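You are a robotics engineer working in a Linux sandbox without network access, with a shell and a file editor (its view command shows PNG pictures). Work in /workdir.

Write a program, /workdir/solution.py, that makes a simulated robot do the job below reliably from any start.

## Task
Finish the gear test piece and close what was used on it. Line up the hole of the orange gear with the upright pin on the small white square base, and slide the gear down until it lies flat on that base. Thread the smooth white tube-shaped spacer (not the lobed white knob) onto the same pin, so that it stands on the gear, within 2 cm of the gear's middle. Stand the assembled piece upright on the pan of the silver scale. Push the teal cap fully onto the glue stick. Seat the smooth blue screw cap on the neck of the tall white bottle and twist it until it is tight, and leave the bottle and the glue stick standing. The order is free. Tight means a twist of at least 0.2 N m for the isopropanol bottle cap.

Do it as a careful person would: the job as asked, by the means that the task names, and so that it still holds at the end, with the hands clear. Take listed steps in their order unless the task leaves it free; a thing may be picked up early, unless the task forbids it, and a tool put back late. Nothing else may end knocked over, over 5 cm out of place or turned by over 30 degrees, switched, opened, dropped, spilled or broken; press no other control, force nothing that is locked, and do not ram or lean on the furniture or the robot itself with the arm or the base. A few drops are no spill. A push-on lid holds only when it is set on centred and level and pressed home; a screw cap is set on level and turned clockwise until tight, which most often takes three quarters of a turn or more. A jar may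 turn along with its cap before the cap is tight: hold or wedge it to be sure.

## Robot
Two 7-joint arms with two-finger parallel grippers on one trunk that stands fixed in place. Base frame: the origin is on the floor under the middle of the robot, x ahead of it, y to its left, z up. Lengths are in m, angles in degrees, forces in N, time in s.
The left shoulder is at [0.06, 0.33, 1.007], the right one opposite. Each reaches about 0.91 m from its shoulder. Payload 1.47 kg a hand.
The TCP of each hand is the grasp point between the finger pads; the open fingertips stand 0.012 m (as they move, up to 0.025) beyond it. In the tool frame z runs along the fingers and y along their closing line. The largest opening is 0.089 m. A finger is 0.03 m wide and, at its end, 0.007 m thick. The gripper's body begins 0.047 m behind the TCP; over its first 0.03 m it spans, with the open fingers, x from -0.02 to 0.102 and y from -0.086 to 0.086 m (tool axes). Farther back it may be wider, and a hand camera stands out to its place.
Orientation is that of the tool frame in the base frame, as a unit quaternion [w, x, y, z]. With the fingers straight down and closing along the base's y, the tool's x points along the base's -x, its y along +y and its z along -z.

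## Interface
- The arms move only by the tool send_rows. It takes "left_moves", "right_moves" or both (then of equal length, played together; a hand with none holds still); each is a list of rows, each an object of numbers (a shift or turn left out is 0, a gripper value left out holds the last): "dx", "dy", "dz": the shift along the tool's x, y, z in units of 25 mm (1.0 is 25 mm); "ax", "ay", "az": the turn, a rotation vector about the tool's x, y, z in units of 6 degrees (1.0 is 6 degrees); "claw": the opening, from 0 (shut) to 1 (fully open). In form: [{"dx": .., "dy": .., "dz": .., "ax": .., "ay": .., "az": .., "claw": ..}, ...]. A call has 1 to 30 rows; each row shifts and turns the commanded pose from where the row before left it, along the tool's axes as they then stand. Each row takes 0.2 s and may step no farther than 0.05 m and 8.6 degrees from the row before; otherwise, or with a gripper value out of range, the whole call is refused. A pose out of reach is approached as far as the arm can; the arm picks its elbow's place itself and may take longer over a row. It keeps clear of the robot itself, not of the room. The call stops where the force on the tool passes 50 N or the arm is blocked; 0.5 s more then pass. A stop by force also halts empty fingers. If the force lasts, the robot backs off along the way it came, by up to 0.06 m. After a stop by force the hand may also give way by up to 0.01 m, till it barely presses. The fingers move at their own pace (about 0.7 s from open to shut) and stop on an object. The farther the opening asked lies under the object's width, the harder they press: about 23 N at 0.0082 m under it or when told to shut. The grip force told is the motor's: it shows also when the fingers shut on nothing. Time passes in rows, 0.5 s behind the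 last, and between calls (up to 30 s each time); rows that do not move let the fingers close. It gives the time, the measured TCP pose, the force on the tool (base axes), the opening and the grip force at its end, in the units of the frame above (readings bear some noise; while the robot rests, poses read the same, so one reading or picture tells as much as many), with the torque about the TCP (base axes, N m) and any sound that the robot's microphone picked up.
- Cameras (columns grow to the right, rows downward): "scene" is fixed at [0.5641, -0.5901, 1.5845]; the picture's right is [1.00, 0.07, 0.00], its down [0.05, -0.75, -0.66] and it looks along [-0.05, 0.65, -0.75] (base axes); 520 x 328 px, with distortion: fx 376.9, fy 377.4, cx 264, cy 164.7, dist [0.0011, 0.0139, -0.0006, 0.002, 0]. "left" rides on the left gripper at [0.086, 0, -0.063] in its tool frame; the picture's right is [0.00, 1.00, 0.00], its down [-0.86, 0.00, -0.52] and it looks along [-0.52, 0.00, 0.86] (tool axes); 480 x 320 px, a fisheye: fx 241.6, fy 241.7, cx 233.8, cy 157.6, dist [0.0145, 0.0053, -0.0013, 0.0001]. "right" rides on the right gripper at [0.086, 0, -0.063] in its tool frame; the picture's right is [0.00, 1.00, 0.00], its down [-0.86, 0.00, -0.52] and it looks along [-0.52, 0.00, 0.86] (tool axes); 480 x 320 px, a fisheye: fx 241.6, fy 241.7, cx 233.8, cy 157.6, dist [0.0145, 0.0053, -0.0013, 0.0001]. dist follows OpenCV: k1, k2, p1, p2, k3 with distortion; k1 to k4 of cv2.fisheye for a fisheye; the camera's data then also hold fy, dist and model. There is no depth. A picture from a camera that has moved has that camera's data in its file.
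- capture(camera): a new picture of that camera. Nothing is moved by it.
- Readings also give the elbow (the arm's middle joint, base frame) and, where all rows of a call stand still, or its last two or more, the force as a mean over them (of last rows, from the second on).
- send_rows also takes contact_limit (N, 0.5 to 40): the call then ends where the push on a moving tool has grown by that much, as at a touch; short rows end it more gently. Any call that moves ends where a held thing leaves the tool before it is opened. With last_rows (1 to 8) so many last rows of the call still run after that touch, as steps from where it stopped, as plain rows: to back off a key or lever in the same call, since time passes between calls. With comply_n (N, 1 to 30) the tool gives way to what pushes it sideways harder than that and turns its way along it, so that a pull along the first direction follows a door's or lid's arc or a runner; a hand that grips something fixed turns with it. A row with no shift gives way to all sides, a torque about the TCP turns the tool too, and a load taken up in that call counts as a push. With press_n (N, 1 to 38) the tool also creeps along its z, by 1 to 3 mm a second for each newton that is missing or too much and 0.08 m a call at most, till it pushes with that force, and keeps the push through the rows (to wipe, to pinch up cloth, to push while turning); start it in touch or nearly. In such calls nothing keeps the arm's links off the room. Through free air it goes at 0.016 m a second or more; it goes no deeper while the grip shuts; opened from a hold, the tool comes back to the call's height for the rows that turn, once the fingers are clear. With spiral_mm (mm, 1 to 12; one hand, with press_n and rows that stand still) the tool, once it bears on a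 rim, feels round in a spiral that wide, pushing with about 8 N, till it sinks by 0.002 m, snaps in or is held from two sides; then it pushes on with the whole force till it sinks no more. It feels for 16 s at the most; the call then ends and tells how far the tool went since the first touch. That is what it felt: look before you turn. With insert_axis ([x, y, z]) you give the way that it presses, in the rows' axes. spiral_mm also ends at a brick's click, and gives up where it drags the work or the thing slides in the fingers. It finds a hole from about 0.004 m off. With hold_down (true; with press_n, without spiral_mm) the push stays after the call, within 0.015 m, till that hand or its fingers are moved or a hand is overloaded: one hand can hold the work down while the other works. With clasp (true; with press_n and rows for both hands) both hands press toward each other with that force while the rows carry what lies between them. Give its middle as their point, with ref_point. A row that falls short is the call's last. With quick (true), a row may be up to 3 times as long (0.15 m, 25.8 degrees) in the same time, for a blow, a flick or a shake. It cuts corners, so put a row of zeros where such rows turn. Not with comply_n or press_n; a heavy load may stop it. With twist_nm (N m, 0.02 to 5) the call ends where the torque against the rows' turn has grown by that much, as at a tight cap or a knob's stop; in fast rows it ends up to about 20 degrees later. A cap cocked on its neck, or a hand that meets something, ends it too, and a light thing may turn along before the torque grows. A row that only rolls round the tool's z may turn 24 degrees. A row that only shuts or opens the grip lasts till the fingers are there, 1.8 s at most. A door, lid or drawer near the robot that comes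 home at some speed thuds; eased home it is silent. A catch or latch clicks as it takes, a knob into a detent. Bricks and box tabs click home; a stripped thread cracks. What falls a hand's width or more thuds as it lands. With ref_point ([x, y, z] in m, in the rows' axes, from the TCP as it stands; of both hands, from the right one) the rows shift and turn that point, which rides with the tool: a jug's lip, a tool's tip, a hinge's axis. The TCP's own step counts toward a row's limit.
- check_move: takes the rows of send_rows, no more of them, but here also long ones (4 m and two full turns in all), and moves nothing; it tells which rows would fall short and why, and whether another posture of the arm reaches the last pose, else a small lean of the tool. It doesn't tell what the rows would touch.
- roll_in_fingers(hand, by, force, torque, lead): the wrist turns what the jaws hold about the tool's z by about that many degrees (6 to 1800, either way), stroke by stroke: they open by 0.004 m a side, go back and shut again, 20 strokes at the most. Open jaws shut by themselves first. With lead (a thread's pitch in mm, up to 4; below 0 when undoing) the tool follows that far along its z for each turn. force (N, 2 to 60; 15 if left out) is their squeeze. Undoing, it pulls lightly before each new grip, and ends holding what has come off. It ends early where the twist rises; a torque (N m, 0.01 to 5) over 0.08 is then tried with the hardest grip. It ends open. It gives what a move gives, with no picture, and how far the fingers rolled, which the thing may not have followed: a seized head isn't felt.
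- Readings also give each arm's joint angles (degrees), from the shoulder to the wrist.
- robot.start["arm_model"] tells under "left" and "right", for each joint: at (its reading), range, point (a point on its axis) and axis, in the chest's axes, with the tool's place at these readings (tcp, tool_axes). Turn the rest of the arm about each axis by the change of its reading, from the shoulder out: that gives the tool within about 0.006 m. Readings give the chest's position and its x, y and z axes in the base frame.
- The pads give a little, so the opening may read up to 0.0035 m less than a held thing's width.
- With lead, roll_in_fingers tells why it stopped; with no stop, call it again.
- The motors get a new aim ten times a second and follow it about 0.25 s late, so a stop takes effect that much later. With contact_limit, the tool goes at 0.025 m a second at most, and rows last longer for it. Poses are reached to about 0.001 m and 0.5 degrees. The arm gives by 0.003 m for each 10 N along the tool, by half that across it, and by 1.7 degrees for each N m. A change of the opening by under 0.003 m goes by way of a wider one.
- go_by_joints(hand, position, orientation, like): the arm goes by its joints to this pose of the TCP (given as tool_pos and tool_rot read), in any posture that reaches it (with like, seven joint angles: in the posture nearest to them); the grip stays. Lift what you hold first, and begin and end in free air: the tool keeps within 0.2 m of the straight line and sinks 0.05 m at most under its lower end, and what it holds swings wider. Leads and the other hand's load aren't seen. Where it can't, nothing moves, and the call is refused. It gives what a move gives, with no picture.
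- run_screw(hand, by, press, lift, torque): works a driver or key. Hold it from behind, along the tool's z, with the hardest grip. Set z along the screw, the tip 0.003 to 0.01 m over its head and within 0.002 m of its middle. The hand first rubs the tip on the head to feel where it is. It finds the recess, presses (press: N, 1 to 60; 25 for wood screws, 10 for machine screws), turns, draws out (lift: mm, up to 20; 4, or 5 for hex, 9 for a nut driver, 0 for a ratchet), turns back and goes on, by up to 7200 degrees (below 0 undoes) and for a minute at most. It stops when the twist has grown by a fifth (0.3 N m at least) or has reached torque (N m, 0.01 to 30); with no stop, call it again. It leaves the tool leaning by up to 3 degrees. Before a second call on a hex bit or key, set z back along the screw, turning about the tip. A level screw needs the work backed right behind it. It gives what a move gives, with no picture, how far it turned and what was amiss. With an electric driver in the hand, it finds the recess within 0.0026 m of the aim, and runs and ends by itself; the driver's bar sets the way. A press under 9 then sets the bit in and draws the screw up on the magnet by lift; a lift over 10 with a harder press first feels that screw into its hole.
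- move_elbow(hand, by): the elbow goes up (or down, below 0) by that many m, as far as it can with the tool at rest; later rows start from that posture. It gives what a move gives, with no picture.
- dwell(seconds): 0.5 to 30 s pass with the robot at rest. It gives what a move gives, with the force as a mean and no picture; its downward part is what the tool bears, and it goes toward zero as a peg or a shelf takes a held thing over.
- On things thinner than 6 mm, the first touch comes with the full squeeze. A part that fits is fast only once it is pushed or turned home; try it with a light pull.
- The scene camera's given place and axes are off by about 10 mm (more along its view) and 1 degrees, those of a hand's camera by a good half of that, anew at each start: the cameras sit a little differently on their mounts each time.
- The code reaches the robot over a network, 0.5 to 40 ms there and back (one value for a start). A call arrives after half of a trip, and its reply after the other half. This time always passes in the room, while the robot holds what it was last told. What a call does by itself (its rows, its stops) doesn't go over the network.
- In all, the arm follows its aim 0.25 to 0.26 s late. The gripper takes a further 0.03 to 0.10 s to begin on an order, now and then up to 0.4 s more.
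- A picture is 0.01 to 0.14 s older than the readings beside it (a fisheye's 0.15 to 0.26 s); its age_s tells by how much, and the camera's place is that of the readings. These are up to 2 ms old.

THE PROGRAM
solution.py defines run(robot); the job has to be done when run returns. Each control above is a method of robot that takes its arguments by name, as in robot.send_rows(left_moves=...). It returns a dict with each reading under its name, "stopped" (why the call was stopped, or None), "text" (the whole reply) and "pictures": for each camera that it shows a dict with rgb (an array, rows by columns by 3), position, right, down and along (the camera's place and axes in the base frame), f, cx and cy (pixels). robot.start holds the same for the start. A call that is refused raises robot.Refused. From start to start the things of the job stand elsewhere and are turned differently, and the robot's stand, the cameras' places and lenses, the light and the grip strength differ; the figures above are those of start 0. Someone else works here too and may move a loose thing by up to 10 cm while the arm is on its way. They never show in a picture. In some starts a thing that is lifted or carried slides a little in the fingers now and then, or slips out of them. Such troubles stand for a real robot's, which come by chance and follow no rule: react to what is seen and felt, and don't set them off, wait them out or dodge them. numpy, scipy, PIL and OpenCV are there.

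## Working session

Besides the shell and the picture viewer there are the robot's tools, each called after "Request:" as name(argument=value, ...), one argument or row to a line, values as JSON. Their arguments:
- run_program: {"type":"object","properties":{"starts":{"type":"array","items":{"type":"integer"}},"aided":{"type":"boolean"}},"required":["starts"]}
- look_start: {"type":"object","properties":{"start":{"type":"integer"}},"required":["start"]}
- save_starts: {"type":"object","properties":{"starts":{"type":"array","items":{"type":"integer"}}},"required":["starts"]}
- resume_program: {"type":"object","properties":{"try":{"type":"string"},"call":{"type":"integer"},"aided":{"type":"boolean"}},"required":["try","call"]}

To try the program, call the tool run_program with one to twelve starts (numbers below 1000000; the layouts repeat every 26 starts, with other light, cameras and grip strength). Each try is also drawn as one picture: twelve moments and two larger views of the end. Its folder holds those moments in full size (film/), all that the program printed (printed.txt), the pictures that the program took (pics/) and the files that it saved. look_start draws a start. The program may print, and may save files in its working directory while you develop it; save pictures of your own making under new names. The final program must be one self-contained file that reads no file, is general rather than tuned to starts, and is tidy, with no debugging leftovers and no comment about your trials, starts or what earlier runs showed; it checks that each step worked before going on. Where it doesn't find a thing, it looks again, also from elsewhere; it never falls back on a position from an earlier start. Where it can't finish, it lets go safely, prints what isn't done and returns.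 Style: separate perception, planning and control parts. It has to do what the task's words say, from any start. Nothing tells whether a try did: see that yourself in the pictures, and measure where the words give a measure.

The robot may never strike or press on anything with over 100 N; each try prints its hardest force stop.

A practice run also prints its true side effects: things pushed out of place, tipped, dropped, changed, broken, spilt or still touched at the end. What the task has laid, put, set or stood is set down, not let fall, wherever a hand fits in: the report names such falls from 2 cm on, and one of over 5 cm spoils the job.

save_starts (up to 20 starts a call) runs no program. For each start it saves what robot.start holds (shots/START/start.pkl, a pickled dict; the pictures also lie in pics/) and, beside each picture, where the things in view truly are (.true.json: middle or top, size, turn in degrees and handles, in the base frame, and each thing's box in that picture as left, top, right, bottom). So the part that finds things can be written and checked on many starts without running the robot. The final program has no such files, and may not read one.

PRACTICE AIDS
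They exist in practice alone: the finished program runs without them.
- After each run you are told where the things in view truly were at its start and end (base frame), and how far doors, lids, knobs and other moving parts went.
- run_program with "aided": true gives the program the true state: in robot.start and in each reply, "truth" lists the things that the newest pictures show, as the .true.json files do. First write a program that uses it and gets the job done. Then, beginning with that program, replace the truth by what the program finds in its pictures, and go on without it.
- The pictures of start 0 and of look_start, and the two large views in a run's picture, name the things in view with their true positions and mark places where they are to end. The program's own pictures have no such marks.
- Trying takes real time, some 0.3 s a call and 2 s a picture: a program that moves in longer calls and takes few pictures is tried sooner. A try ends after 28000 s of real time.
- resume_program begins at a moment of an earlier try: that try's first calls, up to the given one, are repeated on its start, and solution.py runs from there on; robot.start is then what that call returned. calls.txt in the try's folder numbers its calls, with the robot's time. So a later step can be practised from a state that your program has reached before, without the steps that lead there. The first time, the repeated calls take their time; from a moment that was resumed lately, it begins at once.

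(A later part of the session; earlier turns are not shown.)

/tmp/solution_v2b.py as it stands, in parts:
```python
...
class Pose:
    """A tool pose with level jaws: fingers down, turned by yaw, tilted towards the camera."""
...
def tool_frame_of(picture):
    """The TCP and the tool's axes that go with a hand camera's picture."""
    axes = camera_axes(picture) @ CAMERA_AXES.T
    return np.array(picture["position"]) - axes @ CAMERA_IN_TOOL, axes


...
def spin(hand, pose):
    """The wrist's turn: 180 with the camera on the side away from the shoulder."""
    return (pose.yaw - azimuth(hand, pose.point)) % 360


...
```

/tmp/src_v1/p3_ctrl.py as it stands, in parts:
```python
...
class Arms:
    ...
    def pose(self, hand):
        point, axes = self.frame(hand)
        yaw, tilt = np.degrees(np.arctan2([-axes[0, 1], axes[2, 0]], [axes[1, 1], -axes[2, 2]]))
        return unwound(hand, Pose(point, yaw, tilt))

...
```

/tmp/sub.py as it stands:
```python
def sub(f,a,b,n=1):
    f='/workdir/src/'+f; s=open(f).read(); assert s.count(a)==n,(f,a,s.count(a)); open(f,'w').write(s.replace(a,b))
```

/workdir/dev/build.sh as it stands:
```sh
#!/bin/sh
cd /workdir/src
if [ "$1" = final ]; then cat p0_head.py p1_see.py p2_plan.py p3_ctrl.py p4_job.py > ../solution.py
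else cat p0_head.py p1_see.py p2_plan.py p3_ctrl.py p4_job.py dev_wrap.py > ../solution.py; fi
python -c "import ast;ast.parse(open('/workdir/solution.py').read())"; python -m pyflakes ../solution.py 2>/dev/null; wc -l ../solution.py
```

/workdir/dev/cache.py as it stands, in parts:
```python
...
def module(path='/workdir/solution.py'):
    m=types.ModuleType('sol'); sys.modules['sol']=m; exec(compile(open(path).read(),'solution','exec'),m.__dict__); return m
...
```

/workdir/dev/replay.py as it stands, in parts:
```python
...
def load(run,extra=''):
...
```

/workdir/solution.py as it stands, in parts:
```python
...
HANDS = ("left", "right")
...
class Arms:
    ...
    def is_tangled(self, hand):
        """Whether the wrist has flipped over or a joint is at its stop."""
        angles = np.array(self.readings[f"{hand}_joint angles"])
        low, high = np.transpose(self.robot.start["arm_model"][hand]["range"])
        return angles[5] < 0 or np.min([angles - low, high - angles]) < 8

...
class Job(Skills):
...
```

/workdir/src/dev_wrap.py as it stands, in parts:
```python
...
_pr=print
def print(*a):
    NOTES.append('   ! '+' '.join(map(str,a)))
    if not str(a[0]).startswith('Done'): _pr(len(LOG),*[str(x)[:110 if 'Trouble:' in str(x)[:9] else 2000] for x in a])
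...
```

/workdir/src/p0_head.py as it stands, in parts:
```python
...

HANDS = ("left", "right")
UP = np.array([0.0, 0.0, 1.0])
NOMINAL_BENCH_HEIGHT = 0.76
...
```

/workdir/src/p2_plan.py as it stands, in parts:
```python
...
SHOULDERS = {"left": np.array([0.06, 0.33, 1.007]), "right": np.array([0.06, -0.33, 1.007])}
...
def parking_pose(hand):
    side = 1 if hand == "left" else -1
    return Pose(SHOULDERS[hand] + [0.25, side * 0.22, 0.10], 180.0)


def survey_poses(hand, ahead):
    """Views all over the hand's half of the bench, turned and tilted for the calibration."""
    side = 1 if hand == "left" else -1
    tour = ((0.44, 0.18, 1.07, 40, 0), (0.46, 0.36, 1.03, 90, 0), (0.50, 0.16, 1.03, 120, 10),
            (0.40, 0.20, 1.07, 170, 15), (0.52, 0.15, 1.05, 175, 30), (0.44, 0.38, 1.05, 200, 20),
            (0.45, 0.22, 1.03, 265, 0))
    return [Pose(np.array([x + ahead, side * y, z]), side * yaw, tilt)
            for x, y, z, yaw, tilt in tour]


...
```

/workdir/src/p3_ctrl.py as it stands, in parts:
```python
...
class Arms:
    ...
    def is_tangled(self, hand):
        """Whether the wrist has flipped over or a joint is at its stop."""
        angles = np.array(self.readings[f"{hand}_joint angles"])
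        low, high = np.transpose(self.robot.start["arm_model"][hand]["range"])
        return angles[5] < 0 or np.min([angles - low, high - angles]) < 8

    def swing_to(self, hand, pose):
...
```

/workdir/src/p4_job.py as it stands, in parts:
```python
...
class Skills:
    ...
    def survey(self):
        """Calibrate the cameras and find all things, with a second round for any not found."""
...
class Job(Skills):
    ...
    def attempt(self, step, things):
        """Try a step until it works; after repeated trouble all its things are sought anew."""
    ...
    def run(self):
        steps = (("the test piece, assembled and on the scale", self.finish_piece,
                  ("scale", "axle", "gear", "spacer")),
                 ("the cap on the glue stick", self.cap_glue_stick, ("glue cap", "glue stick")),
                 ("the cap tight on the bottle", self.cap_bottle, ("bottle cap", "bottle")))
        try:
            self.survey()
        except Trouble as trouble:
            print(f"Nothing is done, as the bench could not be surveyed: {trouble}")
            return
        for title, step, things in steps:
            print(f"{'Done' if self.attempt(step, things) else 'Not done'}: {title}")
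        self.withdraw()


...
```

View /workdir/runs/047_start2042/film.png

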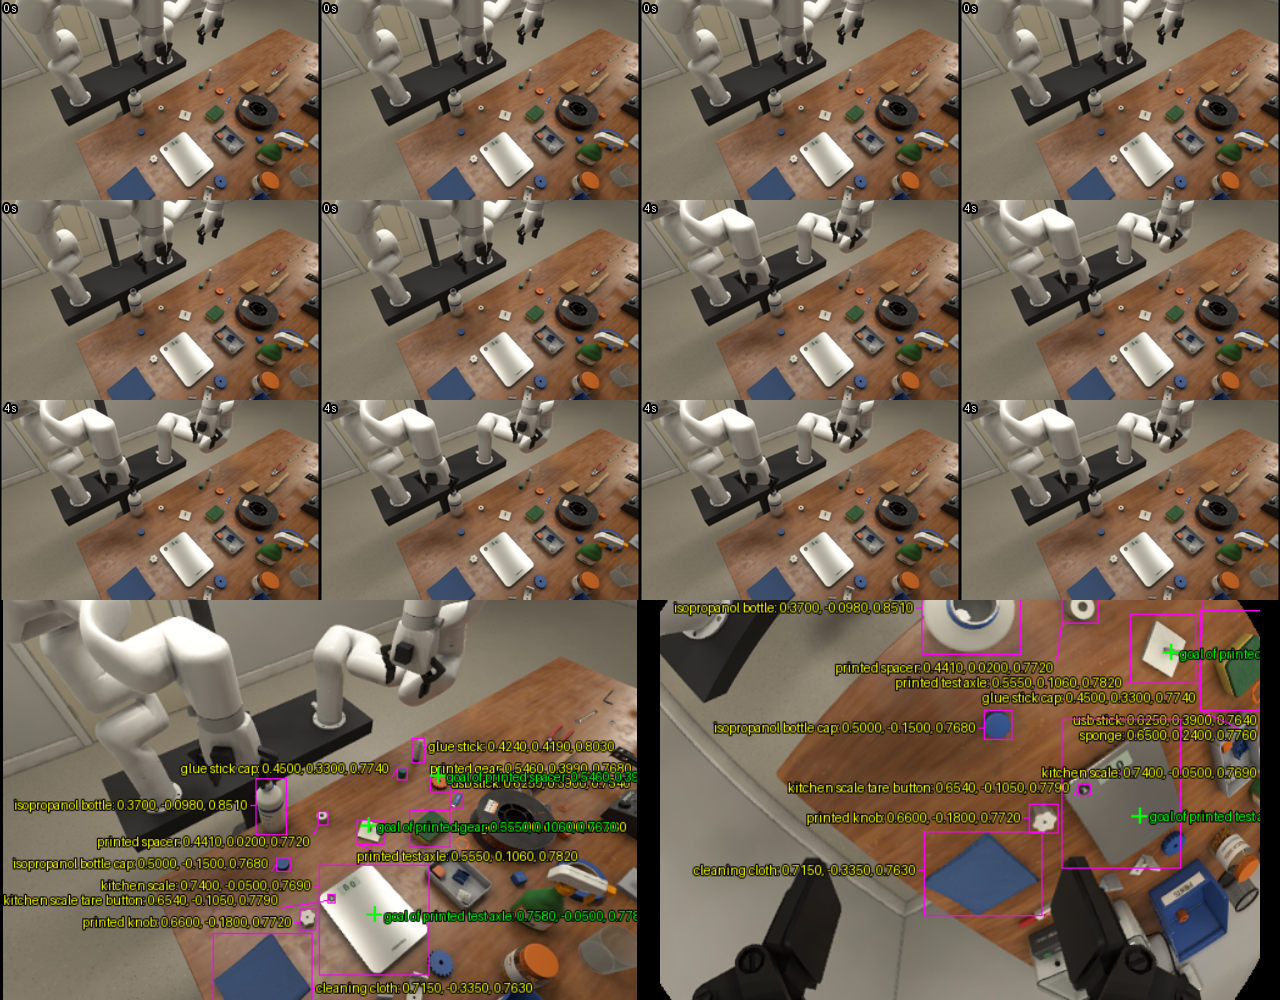

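Request:
save_starts(
  starts=[2042],
)

```text
shots/2042: start.pkl, pics/000_scene.true.json, pics/000_right.true.json, pics/000_left.true.json
```

```bash
cd /workdir; cat > /tmp/e.py <<'E'
import pickle,glob,json,numpy as np
s=pickle.load(open('shots/2042/start.pkl','rb'))
for k in s:
    if k.startswith(('left','right')): print(k,s[k])
print(s['arm_model']['left']['range'])
# start poses of all runs
import sys; sys.path.insert(0,'dev')
from cache import module
m=module(); seen={}
for f in glob.glob('runs/*/pics/000_left.json')+glob.glob('runs/*/pics/000_right.json'):
    p,a=m.tool_frame_of(json.load(open(f))); seen[(f.split('start')[1].split('/')[0],f.split('_')[-1][:-5])]=np.r_[p,np.degrees(np.arctan2(-a[0,1],a[1,1])),np.degrees(np.arccos(-a[2,2]))]
for h in('left','right'):
    A=np.array([v for k,v in seen.items() if k[1]==h]); print(h,len(A)); print(np.percentile(A,[0,1,10,50,90,99,100],axis=0).round(3))
print(seen['2042','left'])
E
python /tmp/e.py
```

```text
left_tool_pos [0.4102, 0.3425, 1.0893]
left_tool_rot [0.0, -0.001, 1.0, 0.0]
left_force [0.1, -0.2, 0.4]
left_wrist_torque [0.02, 0.01, 0.01]
left_width 0.0884
left_finger_force 0.1
left_joint angles [86.3, -58.7, -49.0, 116.6, -42.0, 105.5, -138.0]
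left_elbow [0.0853, 0.5612, 1.1907]
right_tool_pos [0.462, -0.0234, 1.1279]
right_tool_rot [0.0, 0.0, 1.0, 0.0]
right_force [-0.5, 0.9, -0.2]
right_wrist_torque [-0.02, -0.02, -0.02]
right_width 0.0888
right_finger_force 0.0
right_joint angles [25.1, 7.4, 13.6, 81.8, -1.7, 91.0, -141.4]
right_elbow [0.1355, -0.28, 1.2894]
[[-175.0, 175.0], [-116.0, 118.0], [-175.0, 175.0], [-3.0, 181.0], [-175.0, 175.0], [-95.0, 178.0], [-175.0, 175.0]]
left 203
[[ 2.940e-01  1.090e-01  1.074e+00 -1.710e-01  1.000e-03]
 [ 3.010e-01  1.200e-01  1.074e+00 -1.460e-01  5.000e-03]
 [ 3.310e-01  1.390e-01  1.084e+00 -8.200e-02  2.300e-02]
 [ 3.620e-01  1.930e-01  1.132e+00 -1.500e-02  6.700e-02]
 [ 4.010e-01  2.870e-01  1.174e+00  4.800e-02  1.160e-01]
 [ 4.320e-01  3.670e-01  1.183e+00  9.100e-02  1.830e-01]
 [ 4.600e-01  6.540e-01  1.183e+00  1.250e-01  1.940e-01]]
right 203
[[ 0.317 -0.213  1.075 -0.179  0.002]
 [ 0.318 -0.2    1.077 -0.155  0.009]
 [ 0.351 -0.168  1.089 -0.088  0.023]
 [ 0.374 -0.114  1.135 -0.013  0.062]
 [ 0.391 -0.053  1.175  0.045  0.114]
 [ 0.485 -0.023  1.182  0.088  0.168]
 [ 0.499 -0.016  1.185  0.131  0.251]]
[0.41112657 0.34215897 1.0887364  0.08029711 0.06126968]
```

```bash
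cd /workdir; cat >> /tmp/e.py <<'E'
print('---')
for k,v in seen.items():
    s=m.spin(k[1],m.Pose(v[:3],v[3])); s=s if k[1]=='left' else 360-s
    if not 10<s<180: print(k,v.round(2),round(s))
for f in glob.glob('shots/*/start.pkl'):
    s=pickle.load(open(f,'rb'))
    for h,side in(('left',1),('right',-1)):
        sp=m.spin(h,m.Pose(np.array(s[h+'_tool_pos']),0)); j=s[h+'_joint angles']
        if abs(j[6]-side*(sp-180))>25: print(f,h,round(sp),j)
E
python /tmp/e.py | sed -n '/---/,$p'; sed -n 132,141p src/p4_job.py
```

```text
---
('1016', 'left') [ 0.37  0.28  1.08 -0.03  0.05] 9
('1017', 'left') [0.36 0.28 1.11 0.05 0.08] 8
('1129', 'left') [ 0.29  0.65  1.09 -0.03  0.03] 306
('1138', 'left') [ 0.37  0.28  1.12 -0.    0.1 ] 9
('1140', 'left') [0.36 0.29 1.08 0.04 0.  ] 8
('1121', 'left') [0.36 0.29 1.1  0.09 0.07] 8
('1008', 'left') [ 0.38  0.32  1.13 -0.07  0.06] 2
('2004', 'left') [ 0.37  0.28  1.13 -0.04  0.08] 10
('1043', 'left') [ 0.39  0.3   1.09 -0.13  0.05] 6
('2042', 'left') [0.41 0.34 1.09 0.08 0.06] 358
('124', 'left') [ 0.38  0.34  1.08 -0.03  0.02] 358
('1112', 'left') [0.35 0.3  1.16 0.03 0.09] 6
('16', 'left') [ 0.36  0.29  1.1  -0.04  0.01] 8
('2016', 'left') [ 0.37  0.28  1.1  -0.05  0.15] 9
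('2032', 'left') [ 0.33  0.63  1.12 -0.01  0.09] 312
('1134', 'left') [0.36 0.29 1.09 0.04 0.07] 7
('1004', 'left') [0.36 0.29 1.11 0.08 0.1 ] 8
('2030', 'left') [ 0.37  0.28  1.08 -0.03  0.06] 9
('1046', 'left') [ 0.37  0.28  1.09 -0.08  0.07] 9
('2039', 'left') [0.4  0.29 1.09 0.12 0.07] 7
('1047', 'left') [ 0.38  0.32  1.08 -0.01  0.04] 1
('1119', 'left') [ 0.36  0.29  1.12 -0.05  0.1 ] 8
('1034', 'left') [ 0.35  0.3   1.1  -0.05  0.09] 6
('215', 'left') [ 0.35  0.3   1.12 -0.08  0.04] 5
('1042', 'left') [0.46 0.37 1.14 0.08 0.18] 355
('1028', 'left') [ 0.38  0.32  1.1  -0.06  0.05] 2
('1036', 'left') [ 0.41  0.31  1.12 -0.01  0.06] 4
('1021', 'left') [ 0.46  0.36  1.13 -0.02  0.07] 356
('1105', 'left') [0.37 0.28 1.12 0.01 0.01] 9
('2024', 'left') [ 0.37  0.28  1.1  -0.06  0.07] 9
('1106', 'left') [ 0.36  0.29  1.12 -0.05  0.1 ] 8
('2009', 'left') [ 0.4   0.36  1.08 -0.12  0.19] 355
('1146', 'left') [0.37 0.28 1.13 0.06 0.05] 10
shots/14/start.pkl left 7 [63.5, -47.2, -34.7, 125.7, -24.8, 95.3, -144.2]
shots/30/start.pkl left 18 [84.4, -37.8, -47.2, 118.3, -26.8, 89.5, -135.8]
shots/2042/start.pkl left 358 [86.3, -58.7, -49.0, 116.6, -42.0, 105.5, -138.0]
shots/22/start.pkl left 6 [79.4, -51.0, -45.7, 122.6, -34.1, 96.8, -138.1]
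shots/20/start.pkl left 4 [64.0, -48.0, -32.5, 119.0, -24.2, 102.9, -144.8]
shots/34/start.pkl left 14 [82.7, -45.8, -44.6, 121.2, -30.4, 94.3, -134.3]
        pose = self.arms.pose(hand)
        if pose.point[2] < height:
            self.arms.play({hand: self.arms.rows(hand, [pose.at_height(height)], CARRY_STEP)})

    def untangle(self):
        """Take an arm that is in an awkward posture high over the bench and out of it."""
        for hand in filter(self.arms.is_tangled, HANDS):
            self.rise(hand, parking_pose(hand).point[2])
            self.arms.swing_to(hand, parking_pose(hand))
```

```bash
cd /workdir; python - <<'E'
import sys; sys.path.insert(0,'/tmp')
from sub import sub
sub('p3_ctrl.py','''        """Whether the wrist has flipped over or a joint is at its stop."""
        angles = np.array(self.readings[f"{hand}_joint angles"])
        low, high = np.transpose(self.robot.start["arm_model"][hand]["range"])
        return angles[5] < 0 or np.min([angles - low, high - angles]) < 8
''','''        """Whether the wrist has flipped over or is wound a turn too far, or a joint at its stop."""
        angles = np.array(self.readings[f"{hand}_joint angles"])
        low, high = np.transpose(self.robot.start["arm_model"][hand]["range"])
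        winding = angles[6] - SIDES[hand] * (spin(hand, self.pose(hand)) - 180.0)
        return angles[5] < 0 or abs(winding) > 180 or np.min([angles - low, high - angles]) < 8
''')
sub('p0_head.py','''HANDS = ("left", "right")
''','''HANDS, SIDES = ("left", "right"), {"left": 1, "right": -1}
''')
sub('p2_plan.py','''    side = 1 if hand == "left" else -1
    return Pose(SHOULDERS[hand] + [0.25, side * 0.22, 0.10], 180.0)
''','''    return Pose(SHOULDERS[hand] + [0.25, SIDES[hand] * 0.22, 0.10], 180.0)
''')
sub('p2_plan.py','''    side = 1 if hand == "left" else -1
    tour =''','''    tour =''')
sub('p2_plan.py','''    return [Pose(np.array([x + ahead, side * y, z]), side * yaw, tilt)
''','''    return [Pose(np.array([x + ahead, SIDES[hand] * y, z]), SIDES[hand] * yaw, tilt)
''')
sub('p4_job.py','''        try:
            self.survey()
        except Trouble as trouble:
            print(f"Nothing is done, as the bench could not be surveyed: {trouble}")
            return
''','''        if not self.attempt(self.survey, ()):
            print("Nothing is done, as the bench could not be surveyed")
            return
''')
E
cat src/dev_wrap.py; grep -n "side" src/p[0-4]*.py | grep '"left"'
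```

```text
# ---- development wrapper
import pickle as _pk, traceback as _tb, sys as _sys
np.set_printoptions(precision=2,suppress=True,linewidth=200)
TN={'printed gear':'gear','printed spacer':'spacer','printed test axle':'axle','glue stick':'glue stick','glue stick cap':'glue cap','isopropanol bottle':'bottle','isopropanol bottle cap':'bottle cap','kitchen scale pan':'scale'}
TRUE={}; ROBOT=[]; LOG=[]; NOTES=[]
def note(*a,loud=False):
    NOTES.append('   # '+' '.join(map(str,a)))
    if loud: _pr(len(LOG),*a)
def _truth(r):
    t=r.get('truth') or []
    for x in (t if isinstance(t,list) else t['things']):
        if x['name'] in TN and not(x['name']=='printed gear' and (x['size'][0]<.045 or x['centre'][0]>.84)): TRUE[TN[x['name']]]=x
class _Spy:
    def __init__(s,r): s.r=r; s.start=r.start; s.Refused=r.Refused; _truth(r.start)
    def __getattr__(s,n):
        def f(**k):
            fr=_sys._getframe(1); st=[]
            while fr: st.append(fr.f_code.co_name); fr=fr.f_back
            st=[x for x in st[::-1] if x not in('call','play','<lambda>','<listcomp>','<module>')]; st=st[st.index('_main')+2:] if '_main' in st else st
            r=getattr(s.r,n)(**k); _truth(r); LOG.append((n,k,r,st))
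            hs=[h for h in HANDS if h+'_moves' in k]
            line=f"{len(LOG)} {n} {'/'.join(st)} "+str({a:b for a,b in k.items() if 'moves' not in a} or '')
            if n=='send_rows':
                for h in hs: line+=f" | {h[0]} t{r['clock']} {r[h+'_tool_pos']} F{r[h+'_force']} Tz{r[h+'_wrist_torque'][2]} w{r[h+'_width']} j7 {r[h+'_joint angles'][6]}"
                line+=f" {r.get('heard') or ''} {r['stopped'] or ''}"
            if n=='check_move': line+=r['text'][:300]
            if n!='dwell' or 'twist' in st: NOTES.append(line+(str([r[h+'_wrist_torque'] for h in HANDS]) if n=='dwell' else ''))
            return r
        return f
_ml=measure_load
def measure_load(load,view):
    n=_ml(load,view); t=TRUE.get(load.name); raw=_ml(replace(load,seen=None),view).seen
    tt=((np.r_[t['centre'][:2],t['foot_top_z'][0]]-view.tool_point)@view.tool_axes-load.foot)*1e3 if t else ''
    note('in hand',load.name,'first' if load.seen is None else 'later',None if raw is None else (raw-(load.foot if load.seen is None else load.seen))*1e3,'true',tt,loud=raw is None or (load.seen is not None and n.foot is not load.foot))
    return n
_me=measure
def measure(look,foot,views,reach,covers=()):
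    name=[k for k in LOOKS if LOOKS[k].rings is look.rings][0]
    p,q=_me(look,foot,views,reach,covers); note('measure',name,len(views),f'q {q:.2f}',(p.foot*1e3).round(1),(p.foot-foot)[:2]*1e3,loud=reach==.008 and q<.5)
    return p,q
_fa=Scene.find_askew
def _fa2(s,n,v,a,at):
    r=_fa(s,n,v,a,at); t=TRUE.get(n)
    note('askew',n,r and ((r.middle*1e3).round(),round(r.yaw),r.lean),t and (t['centre'],t.get('tilt'),t['yaw']),loud=True); return r
Scene.find_askew=_fa2
_pa=patchiness
def patchiness(c,m,o,v):
    r=_pa(c,m,o,v); note('patchy',c,round(r,3),loud=o[2]>.5 and .075<r<.2); return r
_pr=print
def print(*a):
    NOTES.append('   ! '+' '.join(map(str,a)))
    if not str(a[0]).startswith('Done'): _pr(len(LOG),*[str(x)[:110 if 'Trouble:' in str(x)[:9] else 2000] for x in a])
_real=run
def _main(r): _real(r)
def run(robot):
    spy=_Spy(robot); ROBOT.append(spy)
    try: _main(spy)
    except Exception: print(_tb.format_exc()[-900:])
    finally:
        _pk.dump((robot.start,LOG),open('log.pkl','wb')); open('notes.txt','w').write('\n'.join(NOTES)+'\n')
```

```bash
cd /workdir; dev/build.sh; cat >> solution.py <<'E'

def _run4(self):
    _pr([self.arms.is_tangled(h) for h in HANDS], self.start['left_joint angles'])
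    _pr(self.attempt(self.survey,()), self.doubtful)
    _pr([r['left_joint angles'] for n,k,r,st in LOG if n in('send_rows','go_by_joints')][:2],[r['left_joint angles'] for n,k,r,st in LOG if n in('send_rows','go_by_joints')][-1])
Job.run=_run4
E
```

```text
2040 ../solution.py
```

Request:
run_program(
  starts=[2042,1042,2009,1129,2032],
)

```text
start 2042: the program ran to its end; ended at 36 s after 37 calls; force stops 0; side effects: none; picture: runs/049_start2042/film.png
truly, at the start (base frame, m): printed gear middle [0.546, 0.399, 0.768], turned -154.0 degrees; test axle foot top [0.555, 0.106, 0.767], turned -146.0 degrees; printed spacer middle [0.441, 0.02, 0.772], turned 154.0 degrees; printed test axle middle [0.555, 0.106, 0.782], turned -146.0 degrees; kitchen scale pan top [0.758, -0.05, 0.778], turned -90.0 degrees; glue stick middle [0.424, 0.419, 0.803], turned 65.0 degrees; isopropanol bottle middle [0.37, -0.098, 0.851], turned -2.0 degrees; glue stick cap middle [0.45, 0.33, 0.774], turned -90.0 degrees; isopropanol bottle cap middle [0.5, -0.15, 0.768], turned -90.0 degrees; usb stick middle [0.625, 0.39, 0.764], turned -70.0 degrees; kitchen scale tare button middle [0.654, -0.105, 0.779], slid to -0.0 (shut 0.0, open 0.002); sponge middle [0.65, 0.24, 0.776]; printed knob middle [0.66, -0.18, 0.772], turned 12.0 degrees; sanding block middle [0.635, 0.57, 0.775], turned -95.0 degrees
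truly, at the end (base frame, m): printed gear middle [0.546, 0.399, 0.768], turned -154.0 degrees; test axle foot top [0.555, 0.106, 0.767], turned -146.0 degrees; printed spacer middle [0.441, 0.02, 0.772], turned 154.0 degrees; printed test axle middle [0.555, 0.106, 0.782], turned -146.0 degrees; kitchen scale pan top [0.758, -0.05, 0.778], turned -90.0 degrees; glue stick middle [0.424, 0.419, 0.803], turned 65.0 degrees; isopropanol bottle middle [0.37, -0.098, 0.851], turned -2.0 degrees; isopropanol bottle cap middle [0.5, -0.15, 0.768], turned -90.0 degrees; glue stick cap middle [0.45, 0.33, 0.774], turned -90.0 degrees; sponge middle [0.65, 0.24, 0.776]; printed knob middle [0.66, -0.18, 0.772], turned 12.0 degrees; kitchen scale tare button middle [0.654, -0.105, 0.779], slid to -0.0 (shut 0.0, open 0.002); usb stick middle [0.625, 0.39, 0.764], turned -70.0 degrees; cleaning cloth middle [0.715, -0.335, 0.763], its own corners [[0.634, -0.264, 0.761], [0.633, -0.27, 0.763], [0.638, -0.269, 0.764], [0.641, -0.266, 0.766]], 27% lying open; peeled brim middle [0.735, 0.285, 0.76], turned -162.0 degrees; slipped failed print middle [0.76, 0.162, 0.774], turned -90.0 degrees
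truly, parts that move: kitchen scale tare button slides from 0 (shut) to 2 (open) mm: -0 at the start, -0 to -0 on the way, -0 at the end
[np.True_, np.False_] [86.3, -58.7, -49.0, 116.6, -42.0, 105.5, -138.0]
True set()
[[86.8, -57.0, -48.1, 113.4, -40.8, 107.3, -138.8], [-1.8, -32.4, -27.8, 119.5, -14.6, 89.8, -25.9]] [3.8, -14.7, 11.1, 121.5, 2.9, 73.0, 98.6]

start 1042: the program ran to its end; ended at 38 s after 36 calls; force stops 0; side effects: none; picture: runs/049_start1042/film.png
truly, at the start (base frame, m): printed gear middle [0.42, 0.335, 0.768], turned 47.0 degrees; test axle foot top [0.517, 0.055, 0.767], turned -71.0 degrees; printed spacer middle [0.475, 0.171, 0.772], turned 0.0 degrees; printed test axle middle [0.517, 0.055, 0.782], turned -71.0 degrees; kitchen scale pan top [0.758, -0.15, 0.778], turned -90.0 degrees; glue stick middle [0.557, 0.437, 0.803], turned -30.0 degrees; isopropanol bottle middle [0.516, -0.122, 0.851], turned -15.0 degrees; glue stick cap middle [0.45, 0.23, 0.774], turned -90.0 degrees; isopropanol bottle cap middle [0.5, -0.25, 0.768], turned -90.0 degrees; usb stick middle [0.625, 0.29, 0.764], turned -70.0 degrees; sanding block middle [0.635, 0.47, 0.775], turned -95.0 degrees; kitchen scale tare button middle [0.654, -0.205, 0.779], slid to -0.0 (shut 0.0, open 0.002)
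truly, at the end (base frame, m): printed gear middle [0.42, 0.335, 0.768], turned 47.0 degrees; test axle foot top [0.517, 0.055, 0.767], turned -71.0 degrees; printed spacer middle [0.475, 0.171, 0.772], turned 0.0 degrees; printed test axle middle [0.517, 0.055, 0.782], turned -71.0 degrees; kitchen scale pan top [0.758, -0.15, 0.778], turned -90.0 degrees; glue stick middle [0.557, 0.437, 0.803], turned -30.0 degrees; isopropanol bottle middle [0.516, -0.122, 0.851], turned -15.0 degrees; glue stick cap middle [0.45, 0.23, 0.774], turned -90.0 degrees; isopropanol bottle cap middle [0.5, -0.25, 0.768], turned -90.0 degrees; kitchen scale tare button middle [0.654, -0.205, 0.779], slid to -0.0 (shut 0.0, open 0.002); usb stick middle [0.625, 0.29, 0.764], turned -70.0 degrees; sponge middle [0.65, 0.14, 0.776]; printed knob middle [0.66, -0.28, 0.772], turned 12.0 degrees; kitchen scale middle [0.74, -0.15, 0.769], turned -90.0 degrees; peeled brim middle [0.735, 0.185, 0.76], turned -162.0 degrees; sanding block middle [0.635, 0.47, 0.775], turned -95.0 degrees
truly, parts that move: kitchen scale tare button slides from 0 (shut) to 2 (open) mm: -0 at the start, -0 to -0 on the way, -0 at the end
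[np.False_, np.False_] [-73.9, -25.5, 51.3, 101.9, 19.7, 94.5, 156.1]
True set()
[[-23.0, -18.8, 29.6, 112.8, 9.1, 83.6, -31.6], [-5.4, -15.3, 23.1, 114.7, 6.1, 79.5, -124.0]] [-56.4, -33.1, 57.5, 120.4, 27.9, 79.7, 75.8]

start 2009: the program ran to its end; ended at 37 s after 36 calls; force stops 0; side effects: none; picture: runs/049_start2009/film.png
truly, at the start (base frame, m): printed gear middle [0.497, 0.416, 0.768], turned 60.0 degrees; test axle foot top [0.503, 0.179, 0.767], turned 169.0 degrees; printed spacer middle [0.601, 0.244, 0.772], turned -96.0 degrees; printed test axle middle [0.503, 0.179, 0.782], turned 169.0 degrees; kitchen scale pan top [0.808, -0.05, 0.778], turned -90.0 degrees; glue stick middle [0.416, 0.241, 0.803], turned 43.0 degrees; isopropanol bottle middle [0.519, -0.059, 0.851], turned 49.0 degrees; glue stick cap middle [0.5, 0.33, 0.774], turned -90.0 degrees; usb stick middle [0.675, 0.39, 0.764], turned -70.0 degrees; sponge middle [0.7, 0.24, 0.776]
truly, at the end (base frame, m): printed gear middle [0.497, 0.416, 0.768], turned 60.0 degrees; test axle foot top [0.503, 0.179, 0.767], turned 169.0 degrees; printed spacer middle [0.601, 0.244, 0.772], turned -96.0 degrees; printed test axle middle [0.503, 0.179, 0.782], turned 169.0 degrees; kitchen scale pan top [0.808, -0.05, 0.778], turned -90.0 degrees; glue stick middle [0.416, 0.241, 0.803], turned 43.0 degrees; isopropanol bottle middle [0.519, -0.059, 0.851], turned 49.0 degrees; glue stick cap middle [0.5, 0.33, 0.774], turned -90.0 degrees; isopropanol bottle cap middle [0.55, -0.15, 0.768], turned -90.0 degrees; sponge middle [0.7, 0.24, 0.776]; printed knob middle [0.71, -0.18, 0.772], turned 12.0 degrees; kitchen scale tare button middle [0.704,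 -0.105, 0.779], slid to -0.0 (shut 0.0, open 0.002); usb stick middle [0.675, 0.39, 0.764], turned -70.0 degrees; cleaning cloth middle [0.765, -0.335, 0.763], its own corners [[0.684, -0.264, 0.761], [0.683, -0.27, 0.763], [0.688, -0.269, 0.764], [0.691, -0.266, 0.766]], 27% lying open; peeled brim middle [0.785, 0.285, 0.76], turned -162.0 degrees; slipped failed print middle [0.81, 0.162, 0.774], turned -90.0 degrees
truly, parts that move: kitchen scale tare button slides from 0 (shut) to 2 (open) mm: -0 at the start, -0 to -0 on the way, -0 at the end
[np.False_, np.False_] [-63.7, -40.1, 40.2, 122.2, 24.8, 90.5, 149.4]
True set()
[[-11.9, -21.2, 21.5, 118.6, 7.5, 81.4, -28.7], [6.2, -13.8, 13.7, 114.1, 3.0, 79.3, -121.2]] [-42.6, -23.5, 49.7, 120.8, 18.2, 75.6, 84.9]

start 1129: the program ran to its end; ended at 37 s after 36 calls; force stops 0; side effects: none; picture: runs/049_start1129/film.png
truly, at the start (base frame, m): printed gear middle [0.525, 0.127, 0.768], turned 131.0 degrees; test axle foot top [0.394, 0.179, 0.767], turned -61.0 degrees; printed spacer middle [0.376, -0.154, 0.772], turned 92.0 degrees; printed test axle middle [0.394, 0.179, 0.782], turned -61.0 degrees; kitchen scale pan top [0.758, -0.05, 0.778], turned -90.0 degrees; glue stick middle [0.575, 0.388, 0.803], turned 87.0 degrees; isopropanol bottle middle [0.561, -0.014, 0.851], turned -143.0 degrees; isopropanol bottle cap middle [0.5, -0.15, 0.768], turned -90.0 degrees
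truly, at the end (base frame, m): printed gear middle [0.525, 0.127, 0.768], turned 131.0 degrees; test axle foot top [0.394, 0.179, 0.767], turned -61.0 degrees; printed spacer middle [0.376, -0.154, 0.772], turned 92.0 degrees; printed test axle middle [0.394, 0.179, 0.782], turned -61.0 degrees; kitchen scale pan top [0.758, -0.05, 0.778], turned -90.0 degrees; glue stick middle [0.575, 0.388, 0.803], turned 87.0 degrees; isopropanol bottle middle [0.561, -0.014, 0.851], turned -143.0 degrees; isopropanol bottle cap middle [0.5, -0.15, 0.768], turned -90.0 degrees; glue stick cap middle [0.45, 0.33, 0.774], turned -90.0 degrees; sponge middle [0.65, 0.24, 0.776]; printed knob middle [0.66, -0.18, 0.772], turned 12.0 degrees; kitchen scale tare button middle [0.654, -0.105, 0.779], slid to -0.0 (shut 0.0, open 0.002); usb stick middle [0.625, 0.39, 0.764], turned -70.0 degrees; cleaning cloth middle [0.715, -0.335, 0.763], its own corners [[0.634, -0.264, 0.761], [0.633, -0.27, 0.763], [0.638, -0.269, 0.764], [0.641, -0.266, 0.766]], 27% lying open; peeled brim middle [0.735, 0.285, 0.76], turned -162.0 degrees; slipped failed print middle [0.76, 0.162, 0.774], turned -90.0 degrees
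truly, parts that move: kitchen scale tare button slides from 0 (shut) to 2 (open) mm: -0 at the start, -0 to -0 on the way, -0 at the end
[np.False_, np.False_] [-78.9, -16.2, 21.0, 111.6, 5.7, 83.6, 120.7]
True set()
[[-19.5, -29.0, 14.1, 124.7, 6.7, 83.7, -43.5], [5.8, -13.8, 13.6, 113.6, 3.2, 80.0, -121.5]] [-43.5, -23.7, 50.1, 120.5, 18.6, 75.9, 84.5]

start 2032: the program ran to its end; ended at 38 s after 36 calls; force stops 0; side effects: none; picture: runs/049_start2032/film.png
truly, at the start (base frame, m): printed gear middle [0.586, 0.338, 0.768], turned 48.0 degrees; test axle foot top [0.608, 0.24, 0.767], turned 79.0 degrees; printed spacer middle [0.453, -0.016, 0.772], turned -115.0 degrees; printed test axle middle [0.608, 0.24, 0.782], turned 79.0 degrees; kitchen scale pan top [0.808, -0.15, 0.778], turned -90.0 degrees; glue stick middle [0.421, 0.057, 0.803], turned 123.0 degrees; isopropanol bottle middle [0.584, -0.008, 0.851], turned 64.0 degrees; isopropanol bottle cap middle [0.55, -0.25, 0.768], turned -90.0 degrees
truly, at the end (base frame, m): printed gear middle [0.586, 0.338, 0.768], turned 48.0 degrees; test axle foot top [0.608, 0.24, 0.767], turned 79.0 degrees; printed spacer middle [0.453, -0.016, 0.772], turned -115.0 degrees; printed test axle middle [0.608, 0.24, 0.782], turned 79.0 degrees; kitchen scale pan top [0.808, -0.15, 0.778], turned -90.0 degrees; glue stick middle [0.421, 0.057, 0.803], turned 123.0 degrees; isopropanol bottle middle [0.584, -0.008, 0.851], turned 64.0 degrees; glue stick cap middle [0.5, 0.23, 0.774], turned -90.0 degrees; isopropanol bottle cap middle [0.55, -0.25, 0.768], turned -90.0 degrees; usb stick middle [0.675, 0.29, 0.764], turned -70.0 degrees; kitchen scale tare button middle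 [0.704, -0.205, 0.779], slid to -0.0 (shut 0.0, open 0.002); sponge middle [0.7, 0.14, 0.776]; printed knob middle [0.71, -0.28, 0.772], turned 12.0 degrees; sanding block middle [0.685, 0.47, 0.775], turned -95.0 degrees; kitchen scale middle [0.79, -0.15, 0.769], turned -90.0 degrees; peeled brim middle [0.785, 0.185, 0.76], turned -162.0 degrees
truly, parts that move: kitchen scale tare button slides from 0 (shut) to 2 (open) mm: -0 at the start, -0 to -0 on the way, -0 at the end
[np.False_, np.False_] [-31.4, -14.6, -14.1, 106.3, -3.4, 88.0, 135.1]
True set()
[[20.4, -27.2, -15.0, 122.2, -6.7, 84.1, -28.3], [43.1, -14.5, -18.8, 114.3, -4.7, 79.4, -114.3]] [4.1, -14.0, 10.1, 120.8, 2.7, 73.3, 97.9]
```

```bash
cd /workdir; dev/build.sh final; cp solution.py /tmp/solution_v2c.py; awk 'length>100' solution.py | wc -l
```

```text
1979 ../solution.py
0
```

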